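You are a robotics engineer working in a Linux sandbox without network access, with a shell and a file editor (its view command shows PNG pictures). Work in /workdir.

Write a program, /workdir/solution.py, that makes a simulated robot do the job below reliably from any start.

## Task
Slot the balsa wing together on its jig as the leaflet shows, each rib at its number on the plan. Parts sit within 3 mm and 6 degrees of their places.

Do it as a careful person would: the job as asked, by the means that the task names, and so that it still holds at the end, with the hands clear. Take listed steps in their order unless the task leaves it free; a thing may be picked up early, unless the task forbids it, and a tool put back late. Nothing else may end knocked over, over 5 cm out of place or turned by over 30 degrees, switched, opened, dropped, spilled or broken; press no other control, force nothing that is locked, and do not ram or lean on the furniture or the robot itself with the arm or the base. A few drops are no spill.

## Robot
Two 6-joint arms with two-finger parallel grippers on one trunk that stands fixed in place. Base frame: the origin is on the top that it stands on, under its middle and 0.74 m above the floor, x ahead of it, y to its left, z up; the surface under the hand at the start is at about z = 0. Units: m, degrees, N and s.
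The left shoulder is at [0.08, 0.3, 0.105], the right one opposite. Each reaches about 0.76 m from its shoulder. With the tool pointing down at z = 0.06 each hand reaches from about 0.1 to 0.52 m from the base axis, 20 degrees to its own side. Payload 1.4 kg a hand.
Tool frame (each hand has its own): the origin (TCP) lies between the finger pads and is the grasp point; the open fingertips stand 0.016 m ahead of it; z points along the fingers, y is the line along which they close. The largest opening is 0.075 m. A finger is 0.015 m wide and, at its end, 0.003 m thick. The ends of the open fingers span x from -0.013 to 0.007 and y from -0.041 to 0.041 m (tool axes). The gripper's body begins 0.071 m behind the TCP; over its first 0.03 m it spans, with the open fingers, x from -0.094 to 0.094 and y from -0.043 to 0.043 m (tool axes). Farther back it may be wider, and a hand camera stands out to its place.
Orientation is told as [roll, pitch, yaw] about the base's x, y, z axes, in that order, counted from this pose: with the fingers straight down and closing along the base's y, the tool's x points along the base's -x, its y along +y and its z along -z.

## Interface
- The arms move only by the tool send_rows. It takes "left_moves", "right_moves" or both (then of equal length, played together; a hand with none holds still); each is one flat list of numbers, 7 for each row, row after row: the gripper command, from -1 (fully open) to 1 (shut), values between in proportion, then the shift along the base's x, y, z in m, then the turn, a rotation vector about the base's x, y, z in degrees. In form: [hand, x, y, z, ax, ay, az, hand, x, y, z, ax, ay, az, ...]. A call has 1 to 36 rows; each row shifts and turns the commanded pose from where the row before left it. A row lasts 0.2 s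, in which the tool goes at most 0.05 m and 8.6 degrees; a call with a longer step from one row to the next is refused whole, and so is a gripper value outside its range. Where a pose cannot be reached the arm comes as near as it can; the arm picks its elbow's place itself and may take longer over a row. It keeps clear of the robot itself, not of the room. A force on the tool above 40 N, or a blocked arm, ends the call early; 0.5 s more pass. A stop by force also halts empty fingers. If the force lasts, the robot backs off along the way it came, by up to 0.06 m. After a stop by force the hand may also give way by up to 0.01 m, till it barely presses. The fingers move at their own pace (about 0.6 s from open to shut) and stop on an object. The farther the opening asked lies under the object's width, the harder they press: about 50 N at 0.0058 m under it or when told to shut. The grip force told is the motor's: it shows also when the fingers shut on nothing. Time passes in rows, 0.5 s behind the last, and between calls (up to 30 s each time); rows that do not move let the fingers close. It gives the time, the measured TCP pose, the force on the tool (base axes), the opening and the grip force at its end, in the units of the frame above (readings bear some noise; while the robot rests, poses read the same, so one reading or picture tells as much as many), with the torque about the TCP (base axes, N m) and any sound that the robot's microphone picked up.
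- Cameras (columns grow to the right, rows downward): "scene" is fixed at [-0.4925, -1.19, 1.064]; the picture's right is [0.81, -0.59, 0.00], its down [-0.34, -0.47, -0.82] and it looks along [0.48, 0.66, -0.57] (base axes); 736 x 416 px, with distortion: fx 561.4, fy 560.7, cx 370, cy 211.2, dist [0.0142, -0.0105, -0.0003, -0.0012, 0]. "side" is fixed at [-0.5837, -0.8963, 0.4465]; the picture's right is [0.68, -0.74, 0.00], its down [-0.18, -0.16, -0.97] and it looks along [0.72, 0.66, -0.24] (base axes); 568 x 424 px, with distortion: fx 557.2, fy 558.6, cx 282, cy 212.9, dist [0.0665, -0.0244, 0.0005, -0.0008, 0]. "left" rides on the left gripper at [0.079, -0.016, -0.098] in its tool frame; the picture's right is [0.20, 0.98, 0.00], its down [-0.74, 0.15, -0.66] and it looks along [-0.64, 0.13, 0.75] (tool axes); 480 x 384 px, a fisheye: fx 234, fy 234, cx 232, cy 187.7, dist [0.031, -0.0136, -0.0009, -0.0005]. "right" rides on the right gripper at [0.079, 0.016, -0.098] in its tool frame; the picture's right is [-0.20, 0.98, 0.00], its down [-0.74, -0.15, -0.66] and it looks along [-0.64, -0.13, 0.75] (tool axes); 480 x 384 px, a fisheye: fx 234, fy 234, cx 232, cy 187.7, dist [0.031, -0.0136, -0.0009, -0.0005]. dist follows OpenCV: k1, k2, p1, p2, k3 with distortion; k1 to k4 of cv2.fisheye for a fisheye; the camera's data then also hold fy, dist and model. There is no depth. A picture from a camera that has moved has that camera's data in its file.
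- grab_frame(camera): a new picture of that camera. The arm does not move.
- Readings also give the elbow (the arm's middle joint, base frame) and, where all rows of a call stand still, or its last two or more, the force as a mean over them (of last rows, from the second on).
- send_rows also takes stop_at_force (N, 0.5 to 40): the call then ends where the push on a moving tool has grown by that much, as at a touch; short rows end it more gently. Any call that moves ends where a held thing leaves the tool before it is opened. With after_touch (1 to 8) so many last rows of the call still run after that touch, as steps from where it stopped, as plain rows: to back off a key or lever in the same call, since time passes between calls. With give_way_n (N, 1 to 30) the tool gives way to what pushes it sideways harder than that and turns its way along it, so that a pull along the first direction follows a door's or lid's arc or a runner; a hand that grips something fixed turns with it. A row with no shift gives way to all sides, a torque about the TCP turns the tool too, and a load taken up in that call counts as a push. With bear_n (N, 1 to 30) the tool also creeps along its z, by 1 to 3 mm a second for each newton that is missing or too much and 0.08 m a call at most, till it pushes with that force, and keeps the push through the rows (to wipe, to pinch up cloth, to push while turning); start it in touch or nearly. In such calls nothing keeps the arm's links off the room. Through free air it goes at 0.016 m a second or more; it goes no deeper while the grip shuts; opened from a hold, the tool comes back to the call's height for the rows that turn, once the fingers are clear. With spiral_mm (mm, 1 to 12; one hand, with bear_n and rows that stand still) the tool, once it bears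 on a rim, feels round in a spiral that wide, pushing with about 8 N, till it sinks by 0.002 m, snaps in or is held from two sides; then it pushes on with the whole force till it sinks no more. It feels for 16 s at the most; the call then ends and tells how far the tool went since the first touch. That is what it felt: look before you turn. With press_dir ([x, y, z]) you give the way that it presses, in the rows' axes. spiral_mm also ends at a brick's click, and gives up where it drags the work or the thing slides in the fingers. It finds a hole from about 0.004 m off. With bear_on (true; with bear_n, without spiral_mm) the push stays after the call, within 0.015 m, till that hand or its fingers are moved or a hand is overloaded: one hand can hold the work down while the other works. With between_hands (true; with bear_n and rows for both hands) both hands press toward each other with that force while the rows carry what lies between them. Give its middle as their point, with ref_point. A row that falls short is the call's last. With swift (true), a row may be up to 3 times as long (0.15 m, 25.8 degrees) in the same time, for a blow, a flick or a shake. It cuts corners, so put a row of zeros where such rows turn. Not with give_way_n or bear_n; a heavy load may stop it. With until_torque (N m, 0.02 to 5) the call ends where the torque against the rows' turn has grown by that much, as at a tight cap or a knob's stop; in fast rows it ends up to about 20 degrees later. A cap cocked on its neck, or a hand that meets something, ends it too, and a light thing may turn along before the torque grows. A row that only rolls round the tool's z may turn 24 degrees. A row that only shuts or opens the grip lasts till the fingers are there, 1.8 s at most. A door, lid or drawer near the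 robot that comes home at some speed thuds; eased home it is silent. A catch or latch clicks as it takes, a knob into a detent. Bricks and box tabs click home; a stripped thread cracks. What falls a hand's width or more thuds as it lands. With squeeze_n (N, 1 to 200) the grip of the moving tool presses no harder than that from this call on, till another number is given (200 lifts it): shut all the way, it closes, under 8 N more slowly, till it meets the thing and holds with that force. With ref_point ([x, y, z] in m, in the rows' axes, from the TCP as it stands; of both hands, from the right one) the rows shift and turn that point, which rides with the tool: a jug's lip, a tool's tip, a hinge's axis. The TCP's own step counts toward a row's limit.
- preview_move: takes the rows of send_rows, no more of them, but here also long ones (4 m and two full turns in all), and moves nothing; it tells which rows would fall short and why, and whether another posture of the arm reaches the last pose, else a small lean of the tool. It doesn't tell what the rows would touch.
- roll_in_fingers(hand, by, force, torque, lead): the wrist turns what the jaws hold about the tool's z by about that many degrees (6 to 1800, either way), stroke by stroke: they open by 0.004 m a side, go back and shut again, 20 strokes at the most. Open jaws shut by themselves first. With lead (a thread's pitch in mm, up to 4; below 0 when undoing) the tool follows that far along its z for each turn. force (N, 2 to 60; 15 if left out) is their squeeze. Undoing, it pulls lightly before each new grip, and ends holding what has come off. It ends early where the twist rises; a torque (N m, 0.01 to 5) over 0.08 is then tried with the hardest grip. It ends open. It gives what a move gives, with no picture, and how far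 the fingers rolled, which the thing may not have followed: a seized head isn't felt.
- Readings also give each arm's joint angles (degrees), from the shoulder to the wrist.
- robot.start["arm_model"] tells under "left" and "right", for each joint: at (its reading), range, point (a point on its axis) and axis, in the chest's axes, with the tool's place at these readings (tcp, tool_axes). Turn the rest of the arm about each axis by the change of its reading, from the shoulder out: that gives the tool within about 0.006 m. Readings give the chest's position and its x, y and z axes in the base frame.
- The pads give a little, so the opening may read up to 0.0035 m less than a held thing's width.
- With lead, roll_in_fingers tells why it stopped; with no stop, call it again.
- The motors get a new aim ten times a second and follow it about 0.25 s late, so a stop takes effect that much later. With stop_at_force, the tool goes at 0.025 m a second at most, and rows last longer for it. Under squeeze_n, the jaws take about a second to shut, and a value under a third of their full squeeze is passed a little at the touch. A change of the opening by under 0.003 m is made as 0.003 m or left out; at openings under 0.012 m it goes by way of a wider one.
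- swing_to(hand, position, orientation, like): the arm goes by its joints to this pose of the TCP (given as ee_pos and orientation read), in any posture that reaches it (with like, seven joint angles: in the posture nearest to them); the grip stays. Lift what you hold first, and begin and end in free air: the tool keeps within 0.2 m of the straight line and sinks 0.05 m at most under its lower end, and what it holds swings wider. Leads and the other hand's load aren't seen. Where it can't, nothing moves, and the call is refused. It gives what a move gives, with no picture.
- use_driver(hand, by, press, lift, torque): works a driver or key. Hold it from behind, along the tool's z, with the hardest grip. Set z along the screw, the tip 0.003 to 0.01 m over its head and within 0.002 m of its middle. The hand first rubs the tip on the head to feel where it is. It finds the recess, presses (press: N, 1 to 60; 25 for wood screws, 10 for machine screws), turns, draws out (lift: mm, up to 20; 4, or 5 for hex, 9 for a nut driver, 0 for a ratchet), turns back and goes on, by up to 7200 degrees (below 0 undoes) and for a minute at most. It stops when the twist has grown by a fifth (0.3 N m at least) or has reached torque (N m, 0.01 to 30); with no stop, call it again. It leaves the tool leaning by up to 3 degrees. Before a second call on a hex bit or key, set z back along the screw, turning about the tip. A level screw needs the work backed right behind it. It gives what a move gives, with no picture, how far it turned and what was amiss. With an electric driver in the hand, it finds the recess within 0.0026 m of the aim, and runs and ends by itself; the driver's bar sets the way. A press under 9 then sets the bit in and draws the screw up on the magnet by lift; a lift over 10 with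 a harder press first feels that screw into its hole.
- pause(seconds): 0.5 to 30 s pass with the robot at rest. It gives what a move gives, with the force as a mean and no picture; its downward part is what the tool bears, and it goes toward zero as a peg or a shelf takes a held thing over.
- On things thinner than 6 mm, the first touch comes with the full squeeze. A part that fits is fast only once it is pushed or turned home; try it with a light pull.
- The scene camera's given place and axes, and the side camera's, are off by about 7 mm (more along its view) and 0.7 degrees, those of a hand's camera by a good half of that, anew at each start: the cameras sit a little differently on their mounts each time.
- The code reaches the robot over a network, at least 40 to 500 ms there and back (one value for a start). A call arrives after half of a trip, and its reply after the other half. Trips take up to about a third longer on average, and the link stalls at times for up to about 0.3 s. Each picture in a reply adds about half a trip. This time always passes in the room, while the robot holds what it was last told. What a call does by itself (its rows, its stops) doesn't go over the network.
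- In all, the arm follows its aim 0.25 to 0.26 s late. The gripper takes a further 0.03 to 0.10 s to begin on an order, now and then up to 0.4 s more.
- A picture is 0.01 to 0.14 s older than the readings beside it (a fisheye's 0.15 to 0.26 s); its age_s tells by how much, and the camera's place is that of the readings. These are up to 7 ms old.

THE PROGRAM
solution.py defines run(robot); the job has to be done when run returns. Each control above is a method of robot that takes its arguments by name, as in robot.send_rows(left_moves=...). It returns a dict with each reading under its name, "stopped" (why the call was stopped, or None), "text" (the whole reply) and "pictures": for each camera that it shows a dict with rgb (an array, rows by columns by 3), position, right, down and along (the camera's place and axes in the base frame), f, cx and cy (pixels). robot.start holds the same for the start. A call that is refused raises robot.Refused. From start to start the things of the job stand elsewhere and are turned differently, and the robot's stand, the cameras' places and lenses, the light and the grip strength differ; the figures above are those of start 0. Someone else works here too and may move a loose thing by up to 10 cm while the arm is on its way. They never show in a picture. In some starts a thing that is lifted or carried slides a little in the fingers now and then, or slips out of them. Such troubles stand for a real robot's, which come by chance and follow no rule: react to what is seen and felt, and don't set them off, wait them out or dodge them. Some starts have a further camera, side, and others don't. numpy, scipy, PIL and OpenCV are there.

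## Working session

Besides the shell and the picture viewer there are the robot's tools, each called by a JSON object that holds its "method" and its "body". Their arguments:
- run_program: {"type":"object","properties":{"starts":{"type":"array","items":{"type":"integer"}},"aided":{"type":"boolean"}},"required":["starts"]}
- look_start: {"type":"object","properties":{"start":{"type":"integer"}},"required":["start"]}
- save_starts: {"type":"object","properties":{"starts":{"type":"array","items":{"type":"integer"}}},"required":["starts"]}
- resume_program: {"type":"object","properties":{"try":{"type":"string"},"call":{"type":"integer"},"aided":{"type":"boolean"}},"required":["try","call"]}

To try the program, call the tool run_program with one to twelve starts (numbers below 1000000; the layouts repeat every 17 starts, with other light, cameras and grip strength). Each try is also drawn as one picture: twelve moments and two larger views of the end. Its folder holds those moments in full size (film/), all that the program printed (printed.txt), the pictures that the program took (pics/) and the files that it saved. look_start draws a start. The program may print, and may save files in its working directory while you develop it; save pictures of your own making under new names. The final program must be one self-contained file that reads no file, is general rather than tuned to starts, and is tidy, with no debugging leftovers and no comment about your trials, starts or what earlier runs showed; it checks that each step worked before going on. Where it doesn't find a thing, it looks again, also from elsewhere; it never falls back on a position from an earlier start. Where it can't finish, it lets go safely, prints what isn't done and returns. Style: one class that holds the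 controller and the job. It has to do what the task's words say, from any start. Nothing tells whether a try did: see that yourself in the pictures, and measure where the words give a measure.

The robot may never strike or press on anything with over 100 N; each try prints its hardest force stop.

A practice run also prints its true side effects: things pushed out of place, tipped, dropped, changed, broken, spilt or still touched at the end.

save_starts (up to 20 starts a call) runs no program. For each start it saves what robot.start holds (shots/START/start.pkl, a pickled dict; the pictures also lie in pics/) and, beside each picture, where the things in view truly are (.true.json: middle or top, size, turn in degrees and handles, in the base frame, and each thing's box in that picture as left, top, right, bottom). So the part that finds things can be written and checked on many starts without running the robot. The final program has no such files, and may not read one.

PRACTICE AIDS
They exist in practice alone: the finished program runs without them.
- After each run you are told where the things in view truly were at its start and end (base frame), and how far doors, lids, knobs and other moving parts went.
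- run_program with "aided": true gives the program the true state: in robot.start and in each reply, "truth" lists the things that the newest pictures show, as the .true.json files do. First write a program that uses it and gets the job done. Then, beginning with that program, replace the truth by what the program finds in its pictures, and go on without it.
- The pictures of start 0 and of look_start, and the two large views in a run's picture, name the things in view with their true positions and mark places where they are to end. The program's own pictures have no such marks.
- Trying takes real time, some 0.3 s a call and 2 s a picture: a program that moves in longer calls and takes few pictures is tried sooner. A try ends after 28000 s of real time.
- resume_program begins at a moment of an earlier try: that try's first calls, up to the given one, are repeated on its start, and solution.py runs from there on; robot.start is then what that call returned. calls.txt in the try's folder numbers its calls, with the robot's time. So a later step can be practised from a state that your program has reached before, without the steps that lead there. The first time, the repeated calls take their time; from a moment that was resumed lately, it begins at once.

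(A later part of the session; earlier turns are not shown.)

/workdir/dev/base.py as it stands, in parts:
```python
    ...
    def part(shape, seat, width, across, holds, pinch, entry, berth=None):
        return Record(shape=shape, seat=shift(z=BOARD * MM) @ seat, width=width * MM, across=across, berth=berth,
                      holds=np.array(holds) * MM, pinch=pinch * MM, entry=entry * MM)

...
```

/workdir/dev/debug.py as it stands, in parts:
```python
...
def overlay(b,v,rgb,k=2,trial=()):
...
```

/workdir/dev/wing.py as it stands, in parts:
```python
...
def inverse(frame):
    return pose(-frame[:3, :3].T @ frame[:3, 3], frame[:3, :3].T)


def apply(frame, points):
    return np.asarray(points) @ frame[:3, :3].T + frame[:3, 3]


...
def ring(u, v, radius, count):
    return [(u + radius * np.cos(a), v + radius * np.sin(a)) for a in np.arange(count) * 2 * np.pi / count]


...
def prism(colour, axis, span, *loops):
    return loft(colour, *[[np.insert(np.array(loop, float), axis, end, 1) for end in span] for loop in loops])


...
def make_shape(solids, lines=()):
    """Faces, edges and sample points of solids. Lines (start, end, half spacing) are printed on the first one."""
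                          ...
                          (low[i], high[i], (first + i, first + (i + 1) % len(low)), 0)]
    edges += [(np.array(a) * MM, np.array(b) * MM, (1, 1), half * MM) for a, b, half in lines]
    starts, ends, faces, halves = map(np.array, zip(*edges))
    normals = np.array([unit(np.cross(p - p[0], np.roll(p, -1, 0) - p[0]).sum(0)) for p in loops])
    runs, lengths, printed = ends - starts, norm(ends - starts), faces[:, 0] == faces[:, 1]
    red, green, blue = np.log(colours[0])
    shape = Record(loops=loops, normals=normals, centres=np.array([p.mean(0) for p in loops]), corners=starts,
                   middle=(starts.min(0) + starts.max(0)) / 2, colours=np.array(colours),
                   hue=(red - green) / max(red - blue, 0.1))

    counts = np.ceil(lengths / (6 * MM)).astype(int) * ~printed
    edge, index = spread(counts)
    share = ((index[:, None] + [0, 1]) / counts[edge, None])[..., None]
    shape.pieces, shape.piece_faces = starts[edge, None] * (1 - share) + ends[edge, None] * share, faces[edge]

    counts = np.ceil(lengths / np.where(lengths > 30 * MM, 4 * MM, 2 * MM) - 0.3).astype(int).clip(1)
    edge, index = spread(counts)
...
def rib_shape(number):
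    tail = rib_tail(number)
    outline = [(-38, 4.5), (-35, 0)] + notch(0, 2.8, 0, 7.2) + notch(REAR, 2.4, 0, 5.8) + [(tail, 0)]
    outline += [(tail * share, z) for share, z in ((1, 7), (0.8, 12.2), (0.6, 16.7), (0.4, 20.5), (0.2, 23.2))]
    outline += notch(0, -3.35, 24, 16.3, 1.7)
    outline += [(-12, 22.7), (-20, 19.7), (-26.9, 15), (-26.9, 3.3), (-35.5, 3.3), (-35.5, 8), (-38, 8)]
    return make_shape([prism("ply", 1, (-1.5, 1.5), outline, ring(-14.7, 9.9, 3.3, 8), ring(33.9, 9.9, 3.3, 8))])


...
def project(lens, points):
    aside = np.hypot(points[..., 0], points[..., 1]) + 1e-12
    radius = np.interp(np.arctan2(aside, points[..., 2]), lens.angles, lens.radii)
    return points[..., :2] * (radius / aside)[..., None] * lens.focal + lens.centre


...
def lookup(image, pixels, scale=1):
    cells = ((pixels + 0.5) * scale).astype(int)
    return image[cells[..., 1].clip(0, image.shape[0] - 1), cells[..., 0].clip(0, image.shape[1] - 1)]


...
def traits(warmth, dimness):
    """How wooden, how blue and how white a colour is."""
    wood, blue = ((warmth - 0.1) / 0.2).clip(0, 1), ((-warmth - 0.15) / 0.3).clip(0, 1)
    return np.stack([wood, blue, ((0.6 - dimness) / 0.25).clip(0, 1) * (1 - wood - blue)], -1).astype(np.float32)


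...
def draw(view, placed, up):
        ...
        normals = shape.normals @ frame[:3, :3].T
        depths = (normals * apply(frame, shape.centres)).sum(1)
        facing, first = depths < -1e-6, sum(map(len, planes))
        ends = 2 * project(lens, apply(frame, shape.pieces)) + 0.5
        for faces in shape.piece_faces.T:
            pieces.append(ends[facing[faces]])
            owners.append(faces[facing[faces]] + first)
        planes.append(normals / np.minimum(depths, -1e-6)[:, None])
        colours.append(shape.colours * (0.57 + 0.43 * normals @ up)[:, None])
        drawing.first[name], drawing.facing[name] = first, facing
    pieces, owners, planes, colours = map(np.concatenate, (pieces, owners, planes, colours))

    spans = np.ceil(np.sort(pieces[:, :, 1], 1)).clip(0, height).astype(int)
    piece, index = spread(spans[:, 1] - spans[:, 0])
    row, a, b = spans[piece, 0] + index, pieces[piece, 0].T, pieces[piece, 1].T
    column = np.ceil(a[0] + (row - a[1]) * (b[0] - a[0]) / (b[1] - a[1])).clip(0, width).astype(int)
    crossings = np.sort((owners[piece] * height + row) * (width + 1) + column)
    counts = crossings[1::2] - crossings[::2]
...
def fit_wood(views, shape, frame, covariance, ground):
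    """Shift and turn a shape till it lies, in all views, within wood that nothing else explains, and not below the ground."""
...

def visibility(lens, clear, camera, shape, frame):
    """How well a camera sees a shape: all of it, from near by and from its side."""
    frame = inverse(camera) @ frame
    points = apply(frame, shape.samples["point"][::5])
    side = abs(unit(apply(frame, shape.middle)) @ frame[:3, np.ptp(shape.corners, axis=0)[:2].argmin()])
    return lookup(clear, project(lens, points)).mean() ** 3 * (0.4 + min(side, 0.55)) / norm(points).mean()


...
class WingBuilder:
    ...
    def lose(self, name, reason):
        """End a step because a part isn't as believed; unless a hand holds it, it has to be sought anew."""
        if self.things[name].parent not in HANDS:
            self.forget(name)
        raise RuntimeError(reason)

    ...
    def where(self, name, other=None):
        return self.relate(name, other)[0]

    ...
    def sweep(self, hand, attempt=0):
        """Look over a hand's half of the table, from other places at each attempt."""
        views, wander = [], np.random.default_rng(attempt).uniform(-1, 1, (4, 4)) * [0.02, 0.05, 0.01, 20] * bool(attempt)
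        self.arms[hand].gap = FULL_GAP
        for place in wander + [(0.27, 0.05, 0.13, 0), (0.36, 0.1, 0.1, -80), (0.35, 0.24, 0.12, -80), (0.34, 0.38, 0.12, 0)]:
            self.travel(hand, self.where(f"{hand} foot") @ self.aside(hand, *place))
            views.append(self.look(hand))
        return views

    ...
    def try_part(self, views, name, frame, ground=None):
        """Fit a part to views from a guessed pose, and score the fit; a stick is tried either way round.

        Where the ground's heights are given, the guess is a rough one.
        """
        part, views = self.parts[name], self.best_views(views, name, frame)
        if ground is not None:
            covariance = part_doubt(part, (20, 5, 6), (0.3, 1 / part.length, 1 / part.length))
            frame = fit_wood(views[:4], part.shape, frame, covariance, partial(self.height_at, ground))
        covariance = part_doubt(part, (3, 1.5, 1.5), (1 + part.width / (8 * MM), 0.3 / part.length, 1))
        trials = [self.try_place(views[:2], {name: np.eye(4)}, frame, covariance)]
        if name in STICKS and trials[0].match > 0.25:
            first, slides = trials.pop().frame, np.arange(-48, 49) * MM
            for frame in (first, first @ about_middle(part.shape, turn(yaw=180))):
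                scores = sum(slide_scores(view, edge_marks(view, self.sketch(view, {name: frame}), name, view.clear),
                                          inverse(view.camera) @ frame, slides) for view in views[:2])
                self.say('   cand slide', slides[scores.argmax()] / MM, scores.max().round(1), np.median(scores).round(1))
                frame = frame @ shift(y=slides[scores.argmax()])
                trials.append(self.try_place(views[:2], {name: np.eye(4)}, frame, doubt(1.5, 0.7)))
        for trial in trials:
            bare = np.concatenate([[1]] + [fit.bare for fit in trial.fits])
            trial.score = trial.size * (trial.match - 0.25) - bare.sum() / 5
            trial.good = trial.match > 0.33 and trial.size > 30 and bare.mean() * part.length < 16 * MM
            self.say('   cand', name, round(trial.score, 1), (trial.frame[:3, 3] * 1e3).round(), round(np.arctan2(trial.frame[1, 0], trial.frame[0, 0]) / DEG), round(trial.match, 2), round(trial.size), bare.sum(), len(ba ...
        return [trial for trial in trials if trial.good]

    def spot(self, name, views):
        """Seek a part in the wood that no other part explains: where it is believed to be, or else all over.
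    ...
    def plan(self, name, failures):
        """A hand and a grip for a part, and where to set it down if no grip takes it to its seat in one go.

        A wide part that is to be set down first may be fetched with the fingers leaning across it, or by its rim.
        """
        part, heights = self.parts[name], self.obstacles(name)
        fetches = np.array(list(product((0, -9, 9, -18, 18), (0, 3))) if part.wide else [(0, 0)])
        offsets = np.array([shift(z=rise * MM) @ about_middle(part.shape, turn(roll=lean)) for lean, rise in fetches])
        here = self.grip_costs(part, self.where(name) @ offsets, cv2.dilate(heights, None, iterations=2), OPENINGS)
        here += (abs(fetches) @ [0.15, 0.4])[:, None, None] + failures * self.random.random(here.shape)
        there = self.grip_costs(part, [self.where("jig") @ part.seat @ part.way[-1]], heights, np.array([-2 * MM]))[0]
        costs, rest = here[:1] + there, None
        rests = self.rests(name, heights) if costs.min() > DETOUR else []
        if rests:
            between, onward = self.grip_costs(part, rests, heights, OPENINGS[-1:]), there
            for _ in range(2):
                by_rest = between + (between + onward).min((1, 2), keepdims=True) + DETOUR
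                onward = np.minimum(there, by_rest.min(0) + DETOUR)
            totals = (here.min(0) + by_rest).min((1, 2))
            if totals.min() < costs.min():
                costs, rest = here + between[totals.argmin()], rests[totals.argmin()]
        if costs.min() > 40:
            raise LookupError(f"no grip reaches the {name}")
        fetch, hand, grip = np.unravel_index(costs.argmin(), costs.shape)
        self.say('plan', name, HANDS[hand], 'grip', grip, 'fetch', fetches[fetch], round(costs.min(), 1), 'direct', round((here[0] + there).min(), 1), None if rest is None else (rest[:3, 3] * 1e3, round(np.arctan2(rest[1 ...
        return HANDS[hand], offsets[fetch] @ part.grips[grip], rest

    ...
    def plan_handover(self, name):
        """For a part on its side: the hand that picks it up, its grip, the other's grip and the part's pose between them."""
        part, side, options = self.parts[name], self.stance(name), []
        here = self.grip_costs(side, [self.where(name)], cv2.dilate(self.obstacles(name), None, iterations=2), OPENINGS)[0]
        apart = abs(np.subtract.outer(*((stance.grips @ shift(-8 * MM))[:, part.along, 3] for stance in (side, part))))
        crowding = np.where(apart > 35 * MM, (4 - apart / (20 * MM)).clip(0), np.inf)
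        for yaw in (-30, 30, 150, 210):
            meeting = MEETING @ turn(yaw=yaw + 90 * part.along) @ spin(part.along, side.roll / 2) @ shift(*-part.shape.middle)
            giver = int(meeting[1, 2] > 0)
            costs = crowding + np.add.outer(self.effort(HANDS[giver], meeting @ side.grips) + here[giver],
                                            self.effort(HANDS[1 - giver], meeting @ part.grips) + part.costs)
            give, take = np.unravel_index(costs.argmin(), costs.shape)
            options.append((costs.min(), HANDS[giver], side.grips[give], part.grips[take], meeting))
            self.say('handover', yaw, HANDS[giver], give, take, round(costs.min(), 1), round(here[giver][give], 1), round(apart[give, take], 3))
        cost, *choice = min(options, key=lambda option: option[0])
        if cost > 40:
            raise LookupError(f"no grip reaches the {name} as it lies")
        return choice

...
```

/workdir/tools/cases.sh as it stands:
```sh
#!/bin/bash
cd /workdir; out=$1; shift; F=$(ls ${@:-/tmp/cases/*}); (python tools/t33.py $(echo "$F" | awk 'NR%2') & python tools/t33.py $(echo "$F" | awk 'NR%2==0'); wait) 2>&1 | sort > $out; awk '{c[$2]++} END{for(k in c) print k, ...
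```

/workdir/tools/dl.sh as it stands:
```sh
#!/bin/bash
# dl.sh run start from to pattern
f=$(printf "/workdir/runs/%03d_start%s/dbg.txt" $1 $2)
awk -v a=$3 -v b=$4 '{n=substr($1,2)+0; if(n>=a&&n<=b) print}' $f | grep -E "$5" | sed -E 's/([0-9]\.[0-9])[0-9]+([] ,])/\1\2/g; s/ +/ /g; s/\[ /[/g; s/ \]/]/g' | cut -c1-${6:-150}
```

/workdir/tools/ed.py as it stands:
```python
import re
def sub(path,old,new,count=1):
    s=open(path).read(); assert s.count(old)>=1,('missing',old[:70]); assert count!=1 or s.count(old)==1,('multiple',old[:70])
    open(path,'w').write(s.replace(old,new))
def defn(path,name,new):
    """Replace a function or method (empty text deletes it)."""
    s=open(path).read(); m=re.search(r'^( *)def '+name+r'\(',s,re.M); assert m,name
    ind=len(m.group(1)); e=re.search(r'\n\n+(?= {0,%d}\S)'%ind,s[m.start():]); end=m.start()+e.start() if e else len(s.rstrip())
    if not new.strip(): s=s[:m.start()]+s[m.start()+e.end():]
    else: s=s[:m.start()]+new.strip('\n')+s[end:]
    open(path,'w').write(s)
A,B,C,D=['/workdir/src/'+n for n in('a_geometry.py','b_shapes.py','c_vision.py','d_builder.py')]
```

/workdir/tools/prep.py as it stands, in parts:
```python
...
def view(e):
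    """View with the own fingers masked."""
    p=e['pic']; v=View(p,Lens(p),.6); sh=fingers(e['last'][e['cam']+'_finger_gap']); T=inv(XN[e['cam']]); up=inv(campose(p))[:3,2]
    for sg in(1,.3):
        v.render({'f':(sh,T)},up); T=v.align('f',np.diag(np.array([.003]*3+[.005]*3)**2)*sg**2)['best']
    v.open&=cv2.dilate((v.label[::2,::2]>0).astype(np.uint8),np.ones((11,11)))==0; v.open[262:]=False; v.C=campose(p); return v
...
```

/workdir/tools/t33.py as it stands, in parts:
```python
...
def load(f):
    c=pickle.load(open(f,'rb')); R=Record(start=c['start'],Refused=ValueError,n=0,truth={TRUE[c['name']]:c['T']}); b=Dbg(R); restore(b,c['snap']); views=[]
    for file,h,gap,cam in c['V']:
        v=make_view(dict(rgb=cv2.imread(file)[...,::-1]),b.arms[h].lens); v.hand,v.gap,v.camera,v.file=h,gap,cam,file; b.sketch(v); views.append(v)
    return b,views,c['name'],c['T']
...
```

```bash
cd /workdir && cat > tools/t34.py <<'P'
# overlays of the best candidate in a case; lists all candidates with their distance from the truth
import sys; sys.path[:0]=['/workdir/tools']
from t33 import *
ims=[]
for f in sys.argv[1:]:
    b,views,name,T=load(f'/tmp/cases/{f}.pkl'); b.out=io.StringIO(); C=[]
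    tp=b.try_place
    def rec(vs,*a):
        t=tp(vs,*a); t.views=vs; C.append(t); return t
    b.try_place=rec; b.spot(name,views); C=sorted([t for t in C if hasattr(t,'score')],key=lambda t:-t.score); J=b.where('jig')
    for t in C[:7]:
        F=inverse(J)@t.frame; e=(apply(F,b.shapes[name].middle)+[.271,-.0105+.1*(J[1,3]>.04),0]-T['centre'])/MM
        print(f,e.round(),round(np.arccos(F[2,2])/DEG),T['tilt'],round(t.score,1),[(round(x.match,2),round(x.size),int(x.bare.sum())) for x in t.fits])
    t=C[0]; row=[]
    for v in t.views:
        k=6; rgb=cv2.imread(v.file)[...,::-1]; im=overlay(b,v,rgb,k,{name:t.frame})[::-1,::-1]; raw=cv2.resize(rgb,None,fx=k,fy=k,interpolation=cv2.INTER_CUBIC)
        c=project(v.lens,apply(inverse(v.camera)@t.frame,b.shapes[name].middle))*k
        row+=[cv2.resize(cv2.getRectSubPix(np.ascontiguousarray(x),(800,700),tuple(map(float,c))),None,fx=.6,fy=.6,interpolation=cv2.INTER_AREA) for x in (raw,im)]
    ims.append(np.hstack(row))
cv2.imwrite('v/m.png',np.vstack(ims)[...,::-1])
P
python tools/t34.py 019_124_328_ri1 021_146_576_ri9 021_142_263_ri2
```

```text
019_124_328_ri1 [ 2. -0. -4.] 89 90 3.5 [(0.29, 84, 0), (0.26, 21, 0)]
019_124_328_ri1 [ 3. -0. -5.] 89 90 0.6 [(0.26, 85, 0), (0.23, 19, 0)]
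019_124_328_ri1 [ 7. -1.  3.] 44 90 -12.7 [(0.13, 69, 0), (0.14, 37, 1)]
019_124_328_ri1 [10. -3.  2.] 23 90 -12.8 [(0.07, 72, 6), (0.28, 59, 1)]
019_124_328_ri1 [ 7. -1.  3.] 44 90 -13.9 [(0.11, 69, 0), (0.14, 37, 1)]
019_124_328_ri1 [ 8. -2.  0.] 23 90 -17.5 [(0.1, 76, 0), (0.07, 29, 4)]
019_124_328_ri1 [  7. -11.   1.] 44 90 -18.0 [(0.13, 68, 24), (0.06, 26, 0)]
021_146_576_ri9 [-21. 265.  32.] 27 97 11.9 [(0.36, 87, 0), (0.29, 75, 0)]
021_146_576_ri9 [-18. 267.  31.] 41 97 -4.9 [(0.22, 58, 4), (0.21, 52, 0)]
021_146_576_ri9 [ 3.  0. -4.] 93 97 -14.8 [(0.16, 68, 18), (0.12, 38, 0)]
021_146_576_ri9 [ 1. -2.  8.] 48 97 -17.2 [(0.1, 70, 0), (0.08, 39, 0)]
021_146_576_ri9 [  4. -13.  -2.] 45 97 -17.6 [(0.06, 27, 0), (0.05, 54, 7)]
021_146_576_ri9 [-9. -2. 10.] 9 97 -21.3 [(0.07, 84, 6), (0.13, 44, 0)]
021_146_576_ri9 [ 1. -7.  2.] 45 97 -21.9 [(0.04, 50, 30), (0.06, 27, 0)]
021_142_263_ri2 [-0. -1.  1.] 68 90 39.6 [(0.44, 119, 2), (0.41, 112, 0)]
021_142_263_ri2 [-0. -1.  1.] 68 90 38.1 [(0.43, 118, 2), (0.41, 111, 0)]
021_142_263_ri2 [-0. -1.  0.] 88 90 32.8 [(0.39, 139, 0), (0.36, 135, 5)]
021_142_263_ri2 [-0. -1.  0.] 88 90 32.7 [(0.39, 139, 0), (0.36, 135, 3)]
021_142_263_ri2 [-1. -1.  5.] 51 90 3.1 [(0.26, 100, 15), (0.32, 96, 9)]
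021_142_263_ri2 [-1. -1.  5.] 51 90 1.8 [(0.26, 99, 14), (0.31, 96, 10)]
021_142_263_ri2 [361.   2.   1.] 47 90 -0.1 [(0.38, 34, 0), (0.1, 10, 14)]
```

View /workdir/v/m.png

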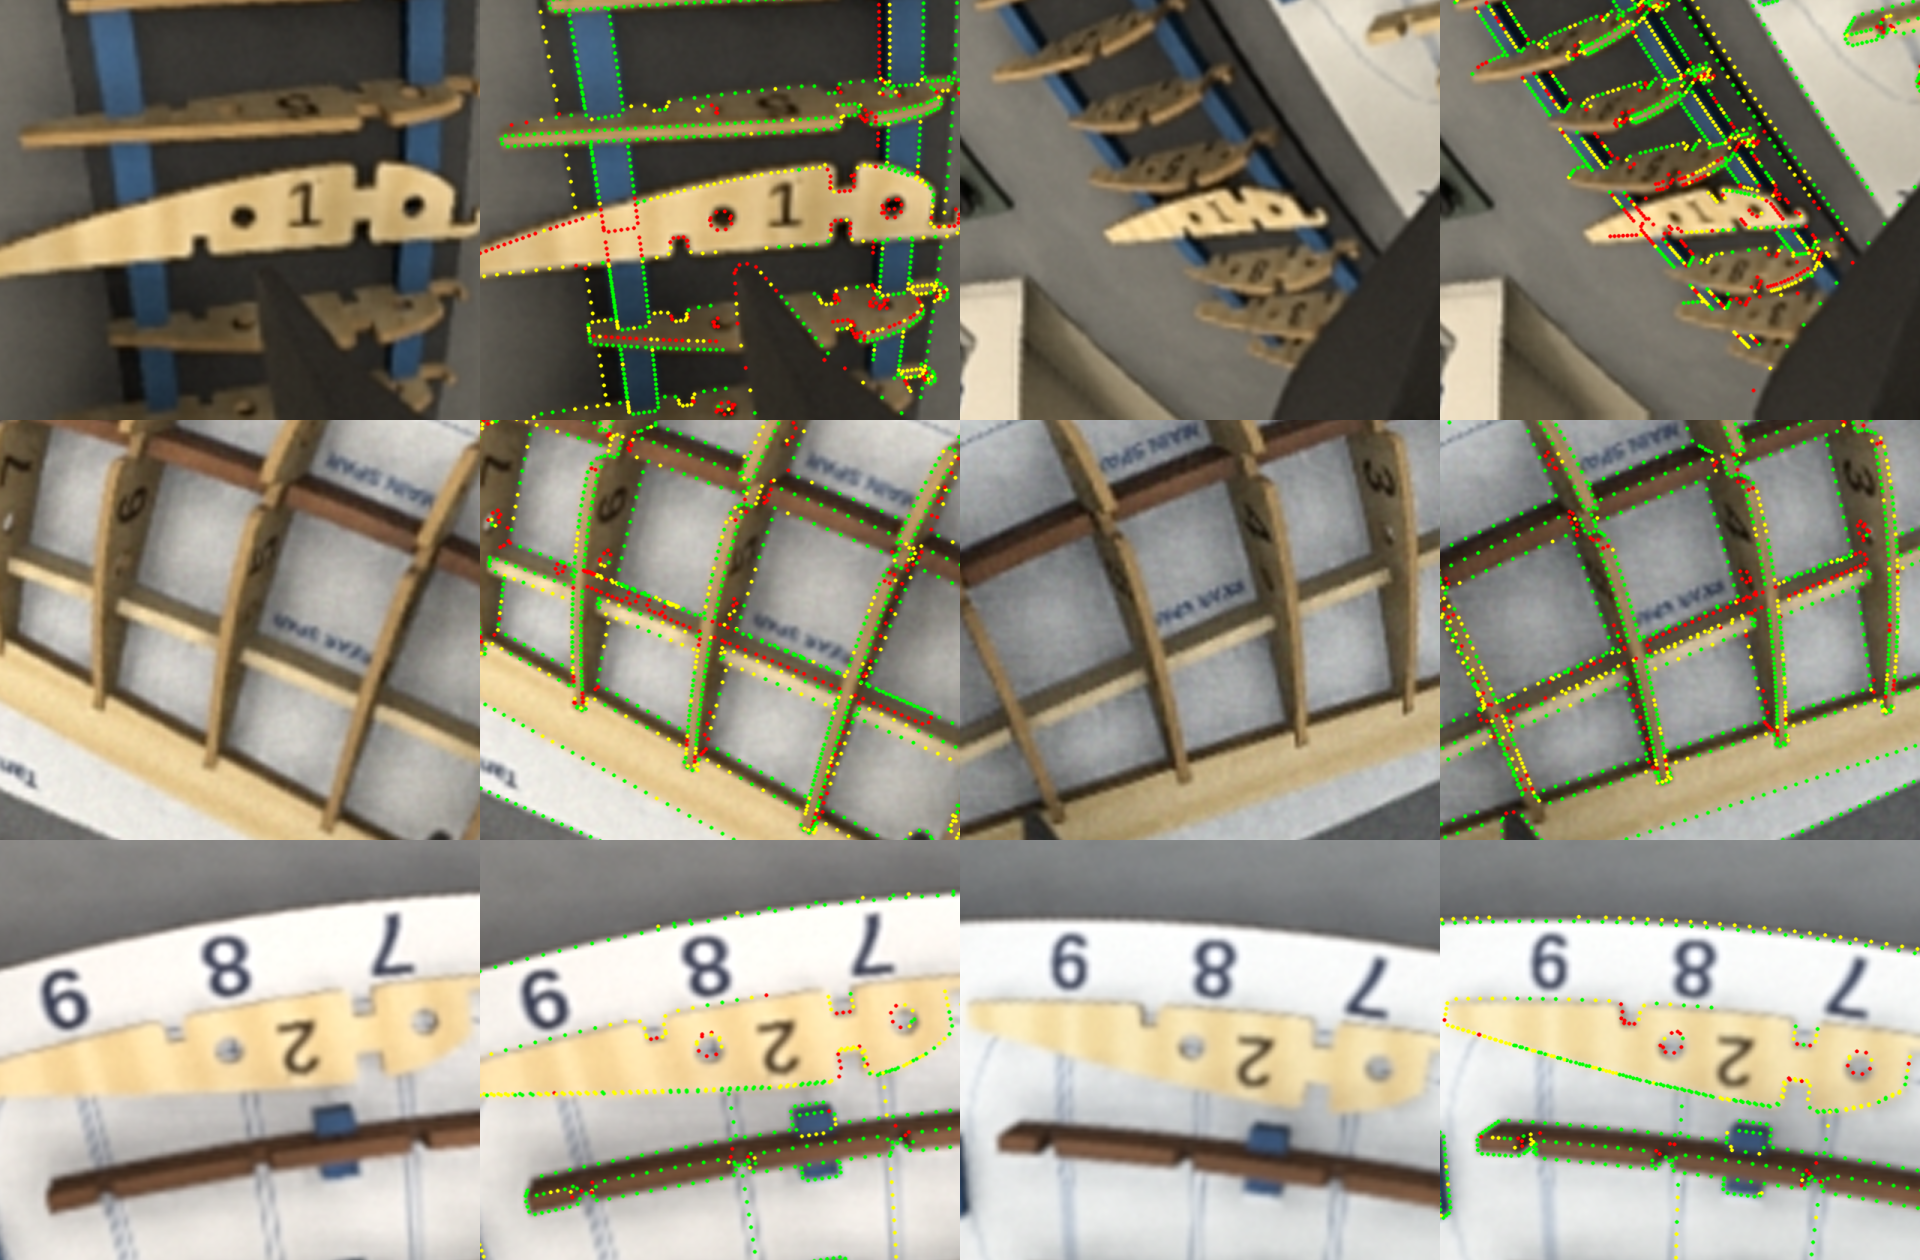

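```bash
cd /workdir && sed -n 1,60p src/b_shapes.py
```

```text
# ------------------------------------------------------------------ shapes

COLOURS = dict(mat=(0.50, 0.50, 0.50), paper=(1.0, 1.0, 1.0), board=(0.45, 0.30, 0.20),
               blue=(0.27, 0.46, 0.72), steel=(0.68, 0.68, 0.66), rack=(0.30, 0.30, 0.31),
               balsa=(1.05, 0.90, 0.62), ply=(0.98, 0.74, 0.48), beech=(0.95, 0.72, 0.45),
               walnut=(0.60, 0.39, 0.28), cedar=(0.86, 0.49, 0.33), finger=(0.26, 0.26, 0.26))
BOARD = 12
REAR = 46
SWEEP = 0.1125
STATIONS = range(160, -161, -40)
POSTS = (140, -100)
PINS = [(94.85 + SWEEP * y, y) for y in (100, -140)]
FINGERTIP = 16 * MM


def ring(u, v, radius, count):
    return [(u + radius * np.cos(a), v + radius * np.sin(a)) for a in np.arange(count) * 2 * np.pi / count]


def notch(at, half, rim, floor, chamfer=1.5):
    """A chamfered notch of an outline; half is negative where the outline runs backward."""
    wide, knee = half + np.sign(half) * chamfer, rim + np.sign(floor - rim) * chamfer
    return [(at - wide, rim), (at - half, knee), (at - half, floor),
            (at + half, floor), (at + half, knee), (at + wide, rim)]


def loft(colour, *pairs):
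    """A solid between two loops; further pairs of loops are holes through it."""
    return Record(colour=colour, sides=colour, pairs=pairs)


def prism(colour, axis, span, *loops):
    return loft(colour, *[[np.insert(np.array(loop, float), axis, end, 1) for end in span] for loop in loops])


def box(colour, x, y, z):
    return prism(colour, 2, z, [(x[0], y[0]), (x[1], y[0]), (x[1], y[1]), (x[0], y[1])])


def make_shape(solids, lines=()):
    """Faces, edges and sample points of solids. Lines (start, end, half spacing) are printed on the first one."""
    loops, colours, edges = [], [], []
    for solid in solids:
        cap, hull = len(loops), ConvexHull(np.vstack(solid.pairs[0])).equations
        for hole, pair in enumerate(solid.pairs):
            low, high = np.array(pair, float) * MM
            if (np.cross(low, np.roll(low, -1, 0)).sum(0) @ (high - low).mean(0) > 0) == bool(hole):
                low, high = low[::-1], high[::-1]
            if not hole:
                loops += [low[::-1], high]
                colours += [COLOURS[solid.colour]] * 2
            first = len(loops)
            for i in range(len(low)):
                loops.append(np.array([low[i - 1], low[i], high[i], high[i - 1]]))
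                recess = -(hull @ [*loops[-1].mean(0) / MM, 1]).max()
                colours.append(np.multiply(COLOURS[solid.sides], max(1 - 0.11 * recess, 0.55)))
                edges += [(low[i - 1], low[i], (cap, first + i), 0), (high[i - 1], high[i], (cap + 1, first + i), 0),
                          (low[i], high[i], (first + i, first + (i + 1) % len(low)), 0)]
    edges += [(np.array(a) * MM, np.array(b) * MM, (1, 1), half * MM) for a, b, half in lines]
    starts, ends, faces, halves = map(np.array, zip(*edges))
```

```bash
cd /workdir && python - <<'P'
import sys; sys.path.insert(0,'tools')
from ed import *
sub(B,"hue=(red - green) / max(red - blue, 0.1))","hue=(red - green) / max(red - blue, 0.1), sheen=np.zeros((len(loops), 1)))")
sub(B,'''    return make_shape([prism("ply", 1, (-1.5, 1.5), outline, ring(-14.7, 9.9, 3.3, 8), ring(33.9, 9.9, 3.3, 8))])
''','''    shape = make_shape([prism("ply", 1, (-1.5, 1.5), outline, ring(-14.7, 9.9, 3.3, 8), ring(33.9, 9.9, 3.3, 8))])
    shape.sheen[:2] = 0.27
    return shape
''')
sub(C,'''        colours.append(shape.colours * (0.57 + 0.43 * normals @ up)[:, None])
''','''        rise = normals @ up[:, None]
        colours.append(shape.colours * (0.57 + 0.43 * rise) + shape.sheen * rise.clip(0))
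''')
P
./mk; python tools/t34.py 019_124_328_ri1 021_146_576_ri9 021_146_558_ri9 
```

```text
019_124_328_ri1 [-1.  1.  4.] 88 90 43.6 [(0.53, 90, 6), (0.48, 86, 0)]
019_124_328_ri1 [ 1. -0. -2.] 89 90 30.5 [(0.57, 83, 0), (0.43, 24, 0)]
019_124_328_ri1 [ 1. -0. -2.] 89 90 29.6 [(0.56, 85, 0), (0.41, 23, 0)]
019_124_328_ri1 [ 3. -1.  0.] 67 90 -8.0 [(0.2, 88, 16), (0.25, 26, 2)]
019_124_328_ri1 [ 9. -2.  2.] 23 90 -9.6 [(0.12, 72, 1), (0.26, 53, 1)]
019_124_328_ri1 [ 3. -1.  1.] 67 90 -10.2 [(0.17, 90, 11), (0.25, 27, 2)]
019_124_328_ri1 [ 7. -0.  3.] 44 90 -13.6 [(0.15, 100, 0), (0.14, 37, 0)]
021_146_576_ri9 [-21. 266.  32.] 27 97 13.4 [(0.38, 88, 0), (0.28, 74, 0)]
021_146_576_ri9 [ 1.  1. -3.] 94 97 2.2 [(0.3, 72, 4), (0.24, 43, 0)]
021_146_576_ri9 [-18. 266.  31.] 39 97 -8.6 [(0.2, 73, 0), (0.18, 71, 0)]
021_146_576_ri9 [-2. -1. 10.] 45 97 -15.1 [(0.14, 84, 21), (0.22, 43, 0)]
021_146_576_ri9 [  5. -16.   0.] 45 97 -16.9 [(0.09, 31, 0), (0.07, 62, 2)]
021_146_576_ri9 [-9. -2. 10.] 9 97 -21.5 [(0.07, 84, 6), (0.13, 45, 0)]
021_146_576_ri9 [-3. -4.  3.] 23 97 -21.9 [(0.03, 60, 18), (0.08, 28, 0)]
021_146_558_ri9 [ 1.  0. -5.] 91 97 18.1 [(0.44, 99, 7), (0.26, 34, 0)]
021_146_558_ri9 [ 2. -2. -2.] 69 97 6.3 [(0.36, 91, 21), (0.26, 30, 0)]
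021_146_558_ri9 [ 1. -5.  4.] 47 97 -20.7 [(0.17, 101, 52), (0.17, 29, 0)]
021_146_558_ri9 [-9. -6. 12.] 7 97 -24.0 [(0.29, 97, 12), (0.03, 91, 28)]
021_146_558_ri9 [203. 183.  -7.] 41 97 -25.7 [(0.32, 59, 17), (0.05, 39, 91)]
021_146_558_ri9 [199. 174.  -5.] 41 97 -26.9 [(0.37, 58, 3), (0.04, 40, 121)]
021_146_558_ri9 [ 2. -1. -8.] 90 97 -28.5 [(0.44, 79, 9), (0.12, 63, 163)]
```

View /workdir/v/m.png

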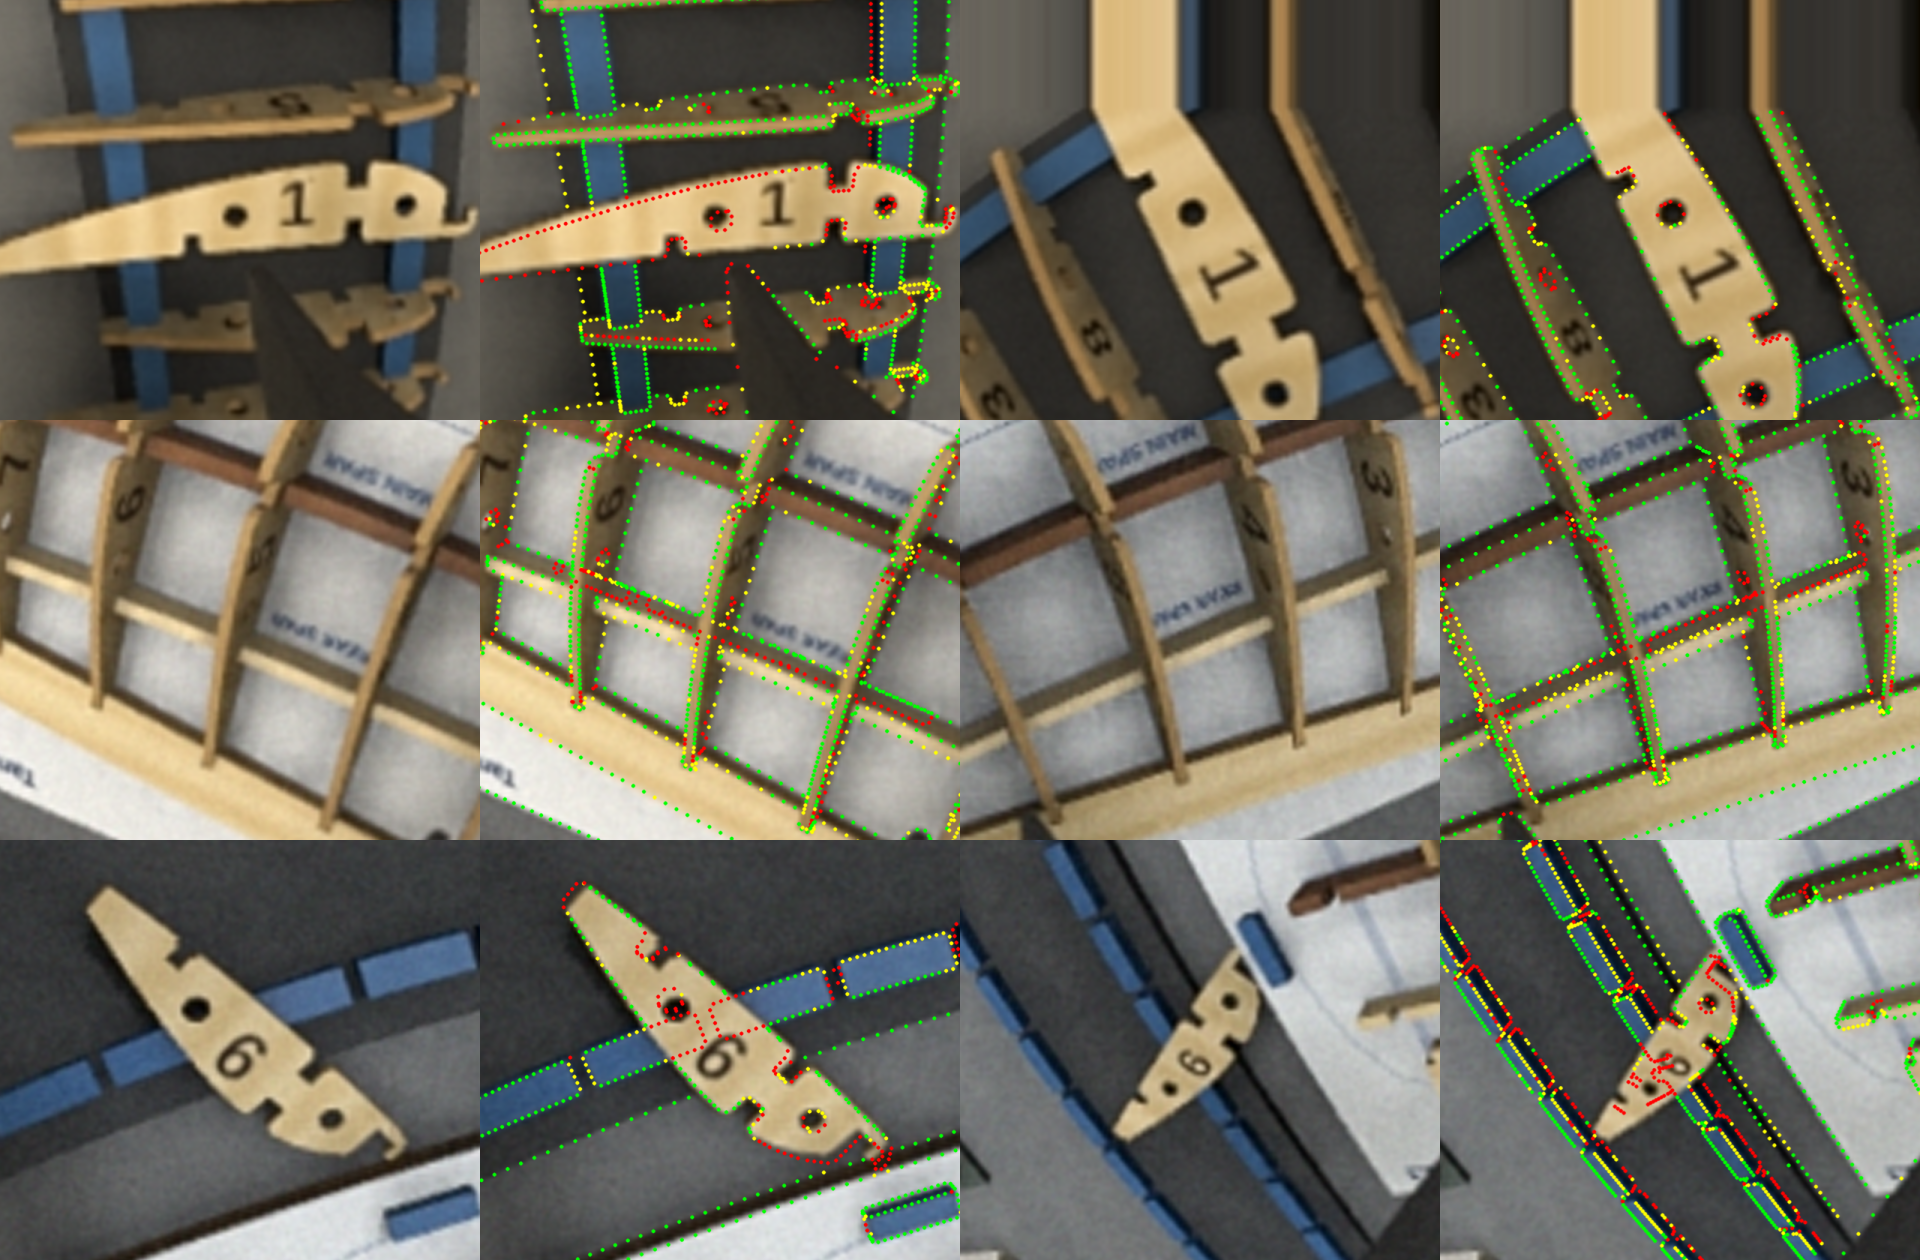

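```bash
cd /workdir && python - <<'P'
import sys; sys.path.insert(0,'tools')
from ed import *
sub(C,'''def visibility(''','''def fresh_wood(view, points):
    """The share of these points that a view shows in wood that nothing else explains."""
    fresh = view.clear & ~view.explained & (view.traits[..., 0] > 0.5)
    return lookup(fresh, project(view.lens, apply(inverse(view.camera), points))).mean()


def visibility(''')
sub(D,'''            frame = fit_wood(views[:4], part.shape, frame, covariance, partial(self.height_at, ground))
''','''            frame = fit_wood(views[:4], part.shape, frame, covariance, partial(self.height_at, ground))
            if max(fresh_wood(view, apply(frame, part.spine)) for view in views[:2]) < 0.25:
                return []
''')
sub(D,"trial.good = trial.match > 0.33 and trial.size > 30 and","trial.good = trial.match > 0.28 + 6 / (trial.size + 1) and")
sub(D,'''            raise LookupError(f"no grip reaches the {name}")''','''            self.lose(name, f"no grip reaches the {name}")''')
sub(D,'''            raise LookupError(f"no grip reaches the {name} as it lies")''','''            self.lose(name, f"no grip reaches the {name} as it lies")''')
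sub(D,"np.random.default_rng(attempt).uniform(-1, 1, (4, 4))","self.random.uniform(-1, 1, (4, 4))")
P
./mk; (time tools/cases.sh /tmp/c1.txt) > /tmp/c1.out 2>&1; cat /tmp/c1.out; join <(cut -c1-200 /tmp/c1.txt) <(awk '{for(i=1;i<=NF;i++) if($i=="|") print $1,"|| was",$2,$(i+1)}' /tmp/c0.txt) | grep -v "tibl ok"
```

```text
Still running in the background as job /tmp/bash_jobs.1000/846fd4a7e868 (pid 10403).
```

```bash
cd /workdir && cat /tmp/bash_jobs.1000/846fd4a7e868/stdout | sed -E 's/ \[ ?-?[0-9]+\. -?[0-9]+\. -?[0-9]+\.\] -?[0-9]+ (0\.)/ \1/; s/ yaw [^ ]+//' | awk '!($2=="ok" && $(NF-1)=="ok")' | cut -c1-120
```

```text
none 6
BAD 8
ok 148

real	27m44.805s
user	54m41.003s
sys	0m3.628s
016_35_86_masp BAD err [ 40. 369. -11.] tilt 5/0 | 11.1 0.31 210 12 1153 8 s || was none 13.2
016_41_1038_tosp ok err [-1. -1. -0.] tilt 84/61 | 89.3 0.62 245 1 2711 54 s || was BAD 86.7
016_41_1066_tosp BAD err [ -69. -347. 11.] tilt 12/61 | 88.2 0.51 361 35 4794 58 s || was BAD 86.1
016_41_808_tosp BAD err [ -70. -347. 12.] tilt 14/61 | 93.2 0.52 380 44 4856 74 s || was BAD 93.5
016_41_900_tosp BAD err [ -70. -329. 12.] tilt 14/61 | 99.5 0.54 375 43 4670 49 s || was BAD 98.5
016_41_956_tosp BAD err [ -69. -334. 11.] tilt 11/61 | 79.3 0.5 344 38 4570 54 s || was ok 79.5
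016_50_47_resp ok err [ 0. -1. -0.] tilt 0/0 | 156.9 0.64 403 1 4410 9 s || was BAD 157.0
016_67_47_resp ok err [ 0. -1. -0.] tilt 0/0 | 136.3 0.6 385 1 4084 9 s || was BAD 136.7
018_107_125_masp none | 3 s || was none -297.3
018_107_142_masp none | 3 s || was none -8.6
018_107_160_masp none | 3 s || was none -0.2
018_107_178_masp none | 3 s || was none -312.8
018_107_196_masp none | 3 s || was none -76.1
018_118_47_resp ok err [ 0. -1. -0.] tilt 0/0 | 135.0 0.59 394 1 4104 8 s || was BAD 134.9
019_121_266_resp ok err [ 0. 0. -0.] tilt 1/0 | 23.0 0.32 352 7 2360 44 s || was none 22.7
019_124_328_ri1 ok err [-1. 1. 4.] tilt 88/90 | 43.6 0.51 176 7 4553 32 s || was none -1.6
019_124_346_ri1 ok err [-0. 0. -0.] tilt 90/90 | 48.7 0.6 138 1 2772 29 s || was none -2.1
020_131_276_do ok err [-0. -0. 0.] tilt 0/30 | 61.2 0.54 215 1 3517 8 s || was BAD 59.8
020_131_83_tosp ok err [-0. -1. -0.] tilt 68/62 | 100.3 0.64 259 1 3274 57 s || was BAD 99.6
020_132_352_do BAD err [-24. -1. -0.] tilt 0/150 | 27.6 0.45 142 1 2098 9 s || was BAD 26.1
020_133_282_do BAD err [-47. -0. 1.] tilt 0/0 | 28.5 0.46 154 18 2366 7 s || was BAD 28.5
020_134_266_do BAD err [-45. -1. 0.] tilt 0/0 | 41.9 0.52 156 2 2467 7 s || was BAD 42.4
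020_135_47_resp ok err [ 0. -1. -1.] tilt 0/0 | 143.4 0.62 392 1 4343 8 s || was BAD 143.8
020_135_87_tosp ok err [-0. -1. 0.] tilt 64/60 | 94.5 0.58 283 1 2975 63 s || was BAD 94.4
020_137_241_do ok err [ 0. -1. -0.] tilt 0/0 | 78.0 0.66 192 1 3297 7 s || was BAD 77.7
020_137_85_tosp ok err [-0. -1. 1.] tilt 44/42 | 111.8 0.72 238 1 3761 59 s || was BAD 112.0
021_142_263_ri2 ok err [ 0. -1. -0.] tilt 91/90 | 100.7 0.62 272 1 4866 28 s || was BAD 1.2
021_146_558_ri9 ok err [ 1. 0. -5.] tilt 91/97 | 18.1 0.4 133 8 2274 28 s || was none -4.0
021_146_576_ri9 none | 2.2 0.28 115 5 2010 25 s || was ok 16.6
021_152_47_resp ok err [ 0. -1. -0.] tilt 0/0 | 169.2 0.66 413 1 4317 9 s || was BAD 169.3
```

```bash
cd /workdir && python - <<'P'
import sys; sys.path.insert(0,'tools')
from ed import *
defn(C,'fresh_wood','''
def fresh_wood(views, points):
    """The share of these points that a view, at best, shows in wood that nothing else explains."""
    return max(lookup(view.clear & ~view.explained & (view.traits[..., 0] > 0.5),
                      project(view.lens, apply(inverse(view.camera), points))).mean() for view in views)
''')
sub(D,"if max(fresh_wood(view, apply(frame, part.spine)) for view in views[:2]) < 0.25:","if fresh_wood(views[:2], apply(frame, part.spine)) < 0.25:")
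sub(D,'''            trial.score = trial.size * (trial.match - 0.25) - bare.sum() / 5
''','''            fresh = fresh_wood(views[:2], apply(trial.frame, part.spine))
            trial.score = trial.size * (trial.match - 0.25) * min(1, 0.5 + fresh) - bare.sum() / 5
''')
sub(D,"0.28 + 6 / (trial.size + 1)","0.3 + 4 / (trial.size + 1)")
sub(D,"round(trial.size), bare.sum(), len(bare))\n        return [trial","round(trial.size), bare.sum(), len(bare), round(fresh, 2))\n        return [trial")
P
./mk; tools/cases.sh /tmp/c2.txt /tmp/cases/016_41_{1066,808,900,956}_tosp.pkl /tmp/cases/016_35_86_masp.pkl /tmp/cases/020_133_282_do.pkl; cat /tmp/c2.txt; python tools/t34.py 016_35_86_masp 020_133_282_do 018_107_125_masp
```

```text
none 1
BAD 1
ok 4
016_35_86_masp none  | 11.1 [420. 428. 1.] -93 0.31 210 12 1153 1.0 7 s
016_41_1066_tosp ok   err [-1. -1.  0.] tilt 64/61 yaw 0/0 | 77.6 [334. 417. 15.] 91 0.57 244 1 2757 0.81 51 s
016_41_808_tosp ok   err [-0. -1. -0.] tilt 65/61 yaw -180/0 | 92.1 [328. 417. 15.] -89 0.6 261 1 2761 0.81 53 s
016_41_900_tosp ok   err [ 0. -0. -0.] tilt 64/61 yaw -180/0 | 94.1 [329. 417. 15.] -89 0.61 261 1 2788 0.81 52 s
016_41_956_tosp ok   err [ 0. -1.  0.] tilt 64/61 yaw 0/0 | 77.3 [335. 417. 15.] 91 0.56 247 1 2815 0.81 54 s
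020_133_282_do BAD  err [-47.  -0.   1.] tilt 0/0 yaw 180/0 | 28.5 [328. 376. 13.] -89 0.46 154 18 2366 0.86 8 s
016_35_86_masp [ 40. 369. -11.] 5 0 11.1 [(0.31, 210, 11)]
016_35_86_masp [ 40. 369. -11.] 5 0 10.9 [(0.31, 212, 11)]
016_35_86_masp [ 40. 369. -11.] 5 0 10.4 [(0.31, 211, 12)]
016_35_86_masp [ 47. 369. -11.] 6 0 10.1 [(0.31, 209, 10)]
016_35_86_masp [ 47. 369. -11.] 6 0 9.7 [(0.31, 209, 10)]
016_35_86_masp [ 47. 369. -11.] 5 0 9.6 [(0.31, 209, 11)]
016_35_86_masp [ 40. 369. -11.] 5 0 9.3 [(0.31, 211, 12)]
020_133_282_do [-47.  -0.   1.] 0 0 28.5 [(0.64, 48, 16), (0.38, 106, 0)]
020_133_282_do [-43.  -0.   1.] 0 0 28.5 [(0.65, 48, 17), (0.37, 107, 0)]
020_133_282_do [-43.  -0.   1.] 0 0 28.4 [(0.64, 48, 16), (0.37, 107, 0)]
020_133_282_do [-47.  -0.   1.] 0 0 27.7 [(0.37, 106, 0), (0.64, 46, 16)]
020_133_282_do [-53.  -0.   0.] 0 0 27.3 [(0.62, 47, 17), (0.38, 105, 0)]
020_133_282_do [43. -0.  0.] 0 0 20.4 [(0.77, 35, 0), (0.37, 116, 59)]
020_133_282_do [49. -0.  1.] 0 0 17.0 [(0.82, 32, 0), (0.36, 114, 68)]Traceback (most recent call last):
  File "/workdir/tools/t34.py", line 14, in <module>
    t=C[0]; row=[]
      ~^^^
IndexError: list index out of range
```

```bash
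cd /workdir && python - <<'P'
import sys; sys.path[:0]=['/workdir/tools']
from t33 import *
for f in ('018_107_125_masp','018_107_142_masp','016_35_86_masp'):
    b,views,name,T=load(f'/tmp/cases/{f}.pkl'); print(f,T['centre'],T['yaw'],T['tilt'],len(views),{n:(b.where(n)[:3,3]*1e3).round() for n in b.things if n in STICKS or n=='tip block'},{n:(F[:3,3]*1e3).round() for n,F in b.last_seen.items()})
P
tools/dl.sh 18 107 40 130 "cand (main|rear)|absent|TROUBLE" 150 | awk '$5>3 || /absent/' | head -20;  tools/dl.sh 16 35 40 130 "cand (main|rear)|absent|TROUBLE" 150 | awk '$5>3 || /absent/' | head -20
```

```text
018_107_125_masp [0.201, 0.088, 0.018] -35.0 5 8 {'trailing edge': array([386., 364.,  12.]), 'dowel': array([391., 278.,  12.]), 'top spar': array([390., 312.,  12.]), 'tip block': array([ 465., -179.,   -2.]), 'rear spar': array([209.,  81.,  16.])} {'tip block': array([ 464., -177.,   -0.]), 'rear spar': array([207.,  79.,  14.])}
018_107_142_masp [0.201, 0.088, 0.018] -35.0 5 8 {'trailing edge': array([386., 364.,  12.]), 'dowel': array([391., 278.,  12.]), 'top spar': array([390., 312.,  12.]), 'tip block': array([ 465., -179.,   -2.]), 'rear spar': array([209.,  82.,  17.])} {'tip block': array([ 464., -177.,   -0.]), 'rear spar': array([209.,  81.,  15.])}
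016_35_86_masp [0.357, 0.058, 0.019] -82.0 0 8 {'rear spar': array([389., 255.,  12.]), 'trailing edge': array([399., 373.,  12.]), 'dowel': array([399., 287.,  12.]), 'top spar': array([400., 321.,  12.]), 'tip block': array([471., -39.,  -0.])} {'tip block': array([473., -41.,  -2.])}
[40] absent []
[45] absent ['main spar', 'rear spar']
[64] cand rear spar 13.5 [207. 78. 14.] -124 0.3 243 3 1873
[64] cand rear spar 16.5 [207. 78. 14.] 56 0.3 244 1 1928
[64] cand rear spar 17.6 [207. 78. 14.] 56 0.3 239 1 1887
[64] cand rear spar 15.7 [207. 78. 14.] -124 0.3 231 2 1822
[64] cand rear spar 15.5 [207. 78. 14.] -124 0.3 243 2 1892
[64] cand rear spar 17.1 [207. 78. 15.] 56 0.3 245 1 1948
[64] cand rear spar 16.5 [207. 78. 14.] 56 0.3 247 1 1913
[64] cand rear spar 15.5 [207. 78. 14.] -124 0.3 244 3 1892
[64] cand rear spar 7.2 [207. 77. 14.] -124 0.2 175 3 1584
[64] cand rear spar 8.7 [207. 78. 14.] 56 0.3 183 2 1656
[82] cand rear spar 15.3 [207. 78. 14.] -124 0.3 216 1 1781
[82] cand rear spar 17.7 [207. 78. 14.] 56 0.3 218 1 1824
[82] cand rear spar 17.0 [207. 78. 15.] 56 0.3 215 1 1767
[82] cand rear spar 14.2 [207. 78. 14.] -124 0.3 211 1 1712
[82] cand rear spar 14.3 [207. 78. 14.] -124 0.3 215 1 1749
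[82] cand rear spar 16.7 [207. 78. 14.] 56 0.3 216 1 1790
[82] cand rear spar 17.8 [207. 78. 15.] 56 0.3 216 1 1802
[82] cand rear spar 14.3 [207. 78. 14.] -124 0.3 214 1 1772
[40] absent []
[45] absent ['main spar']
[86] cand main spar 139.4 [360. 63. 12.] 5 0.6 348 1 3259
[86] cand main spar 117.2 [360. 63. 12.] -175 0.6 334 5 3223
[86] cand main spar 124.2 [360. 63. 12.] -175 0.6 340 5 3245
[86] cand main spar 148.1 [360. 63. 12.] 5 0.6 354 1 3283
[86] cand main spar 127.8 [360. 63. 12.] -175 0.6 343 5 3241
[86] cand main spar 141.1 [360. 63. 12.] 5 0.6 347 1 3265
[86] cand main spar 140.5 [360. 63. 12.] 5 0.6 347 1 3276
[86] cand main spar 127.0 [360. 63. 12.] -175 0.6 342 5 3243
[86] cand main spar 99.5 [360. 63. 12.] 5 0.5 293 1 3206
[86] cand main spar 92.1 [360. 63. 12.] -175 0.5 308 26 3227
[89] cand main spar 185.7 [360. 63. 12.] 5 0.6 426 1 4910
[89] cand main spar 156.4 [360. 63. 12.] -175 0.6 429 46 4908
```

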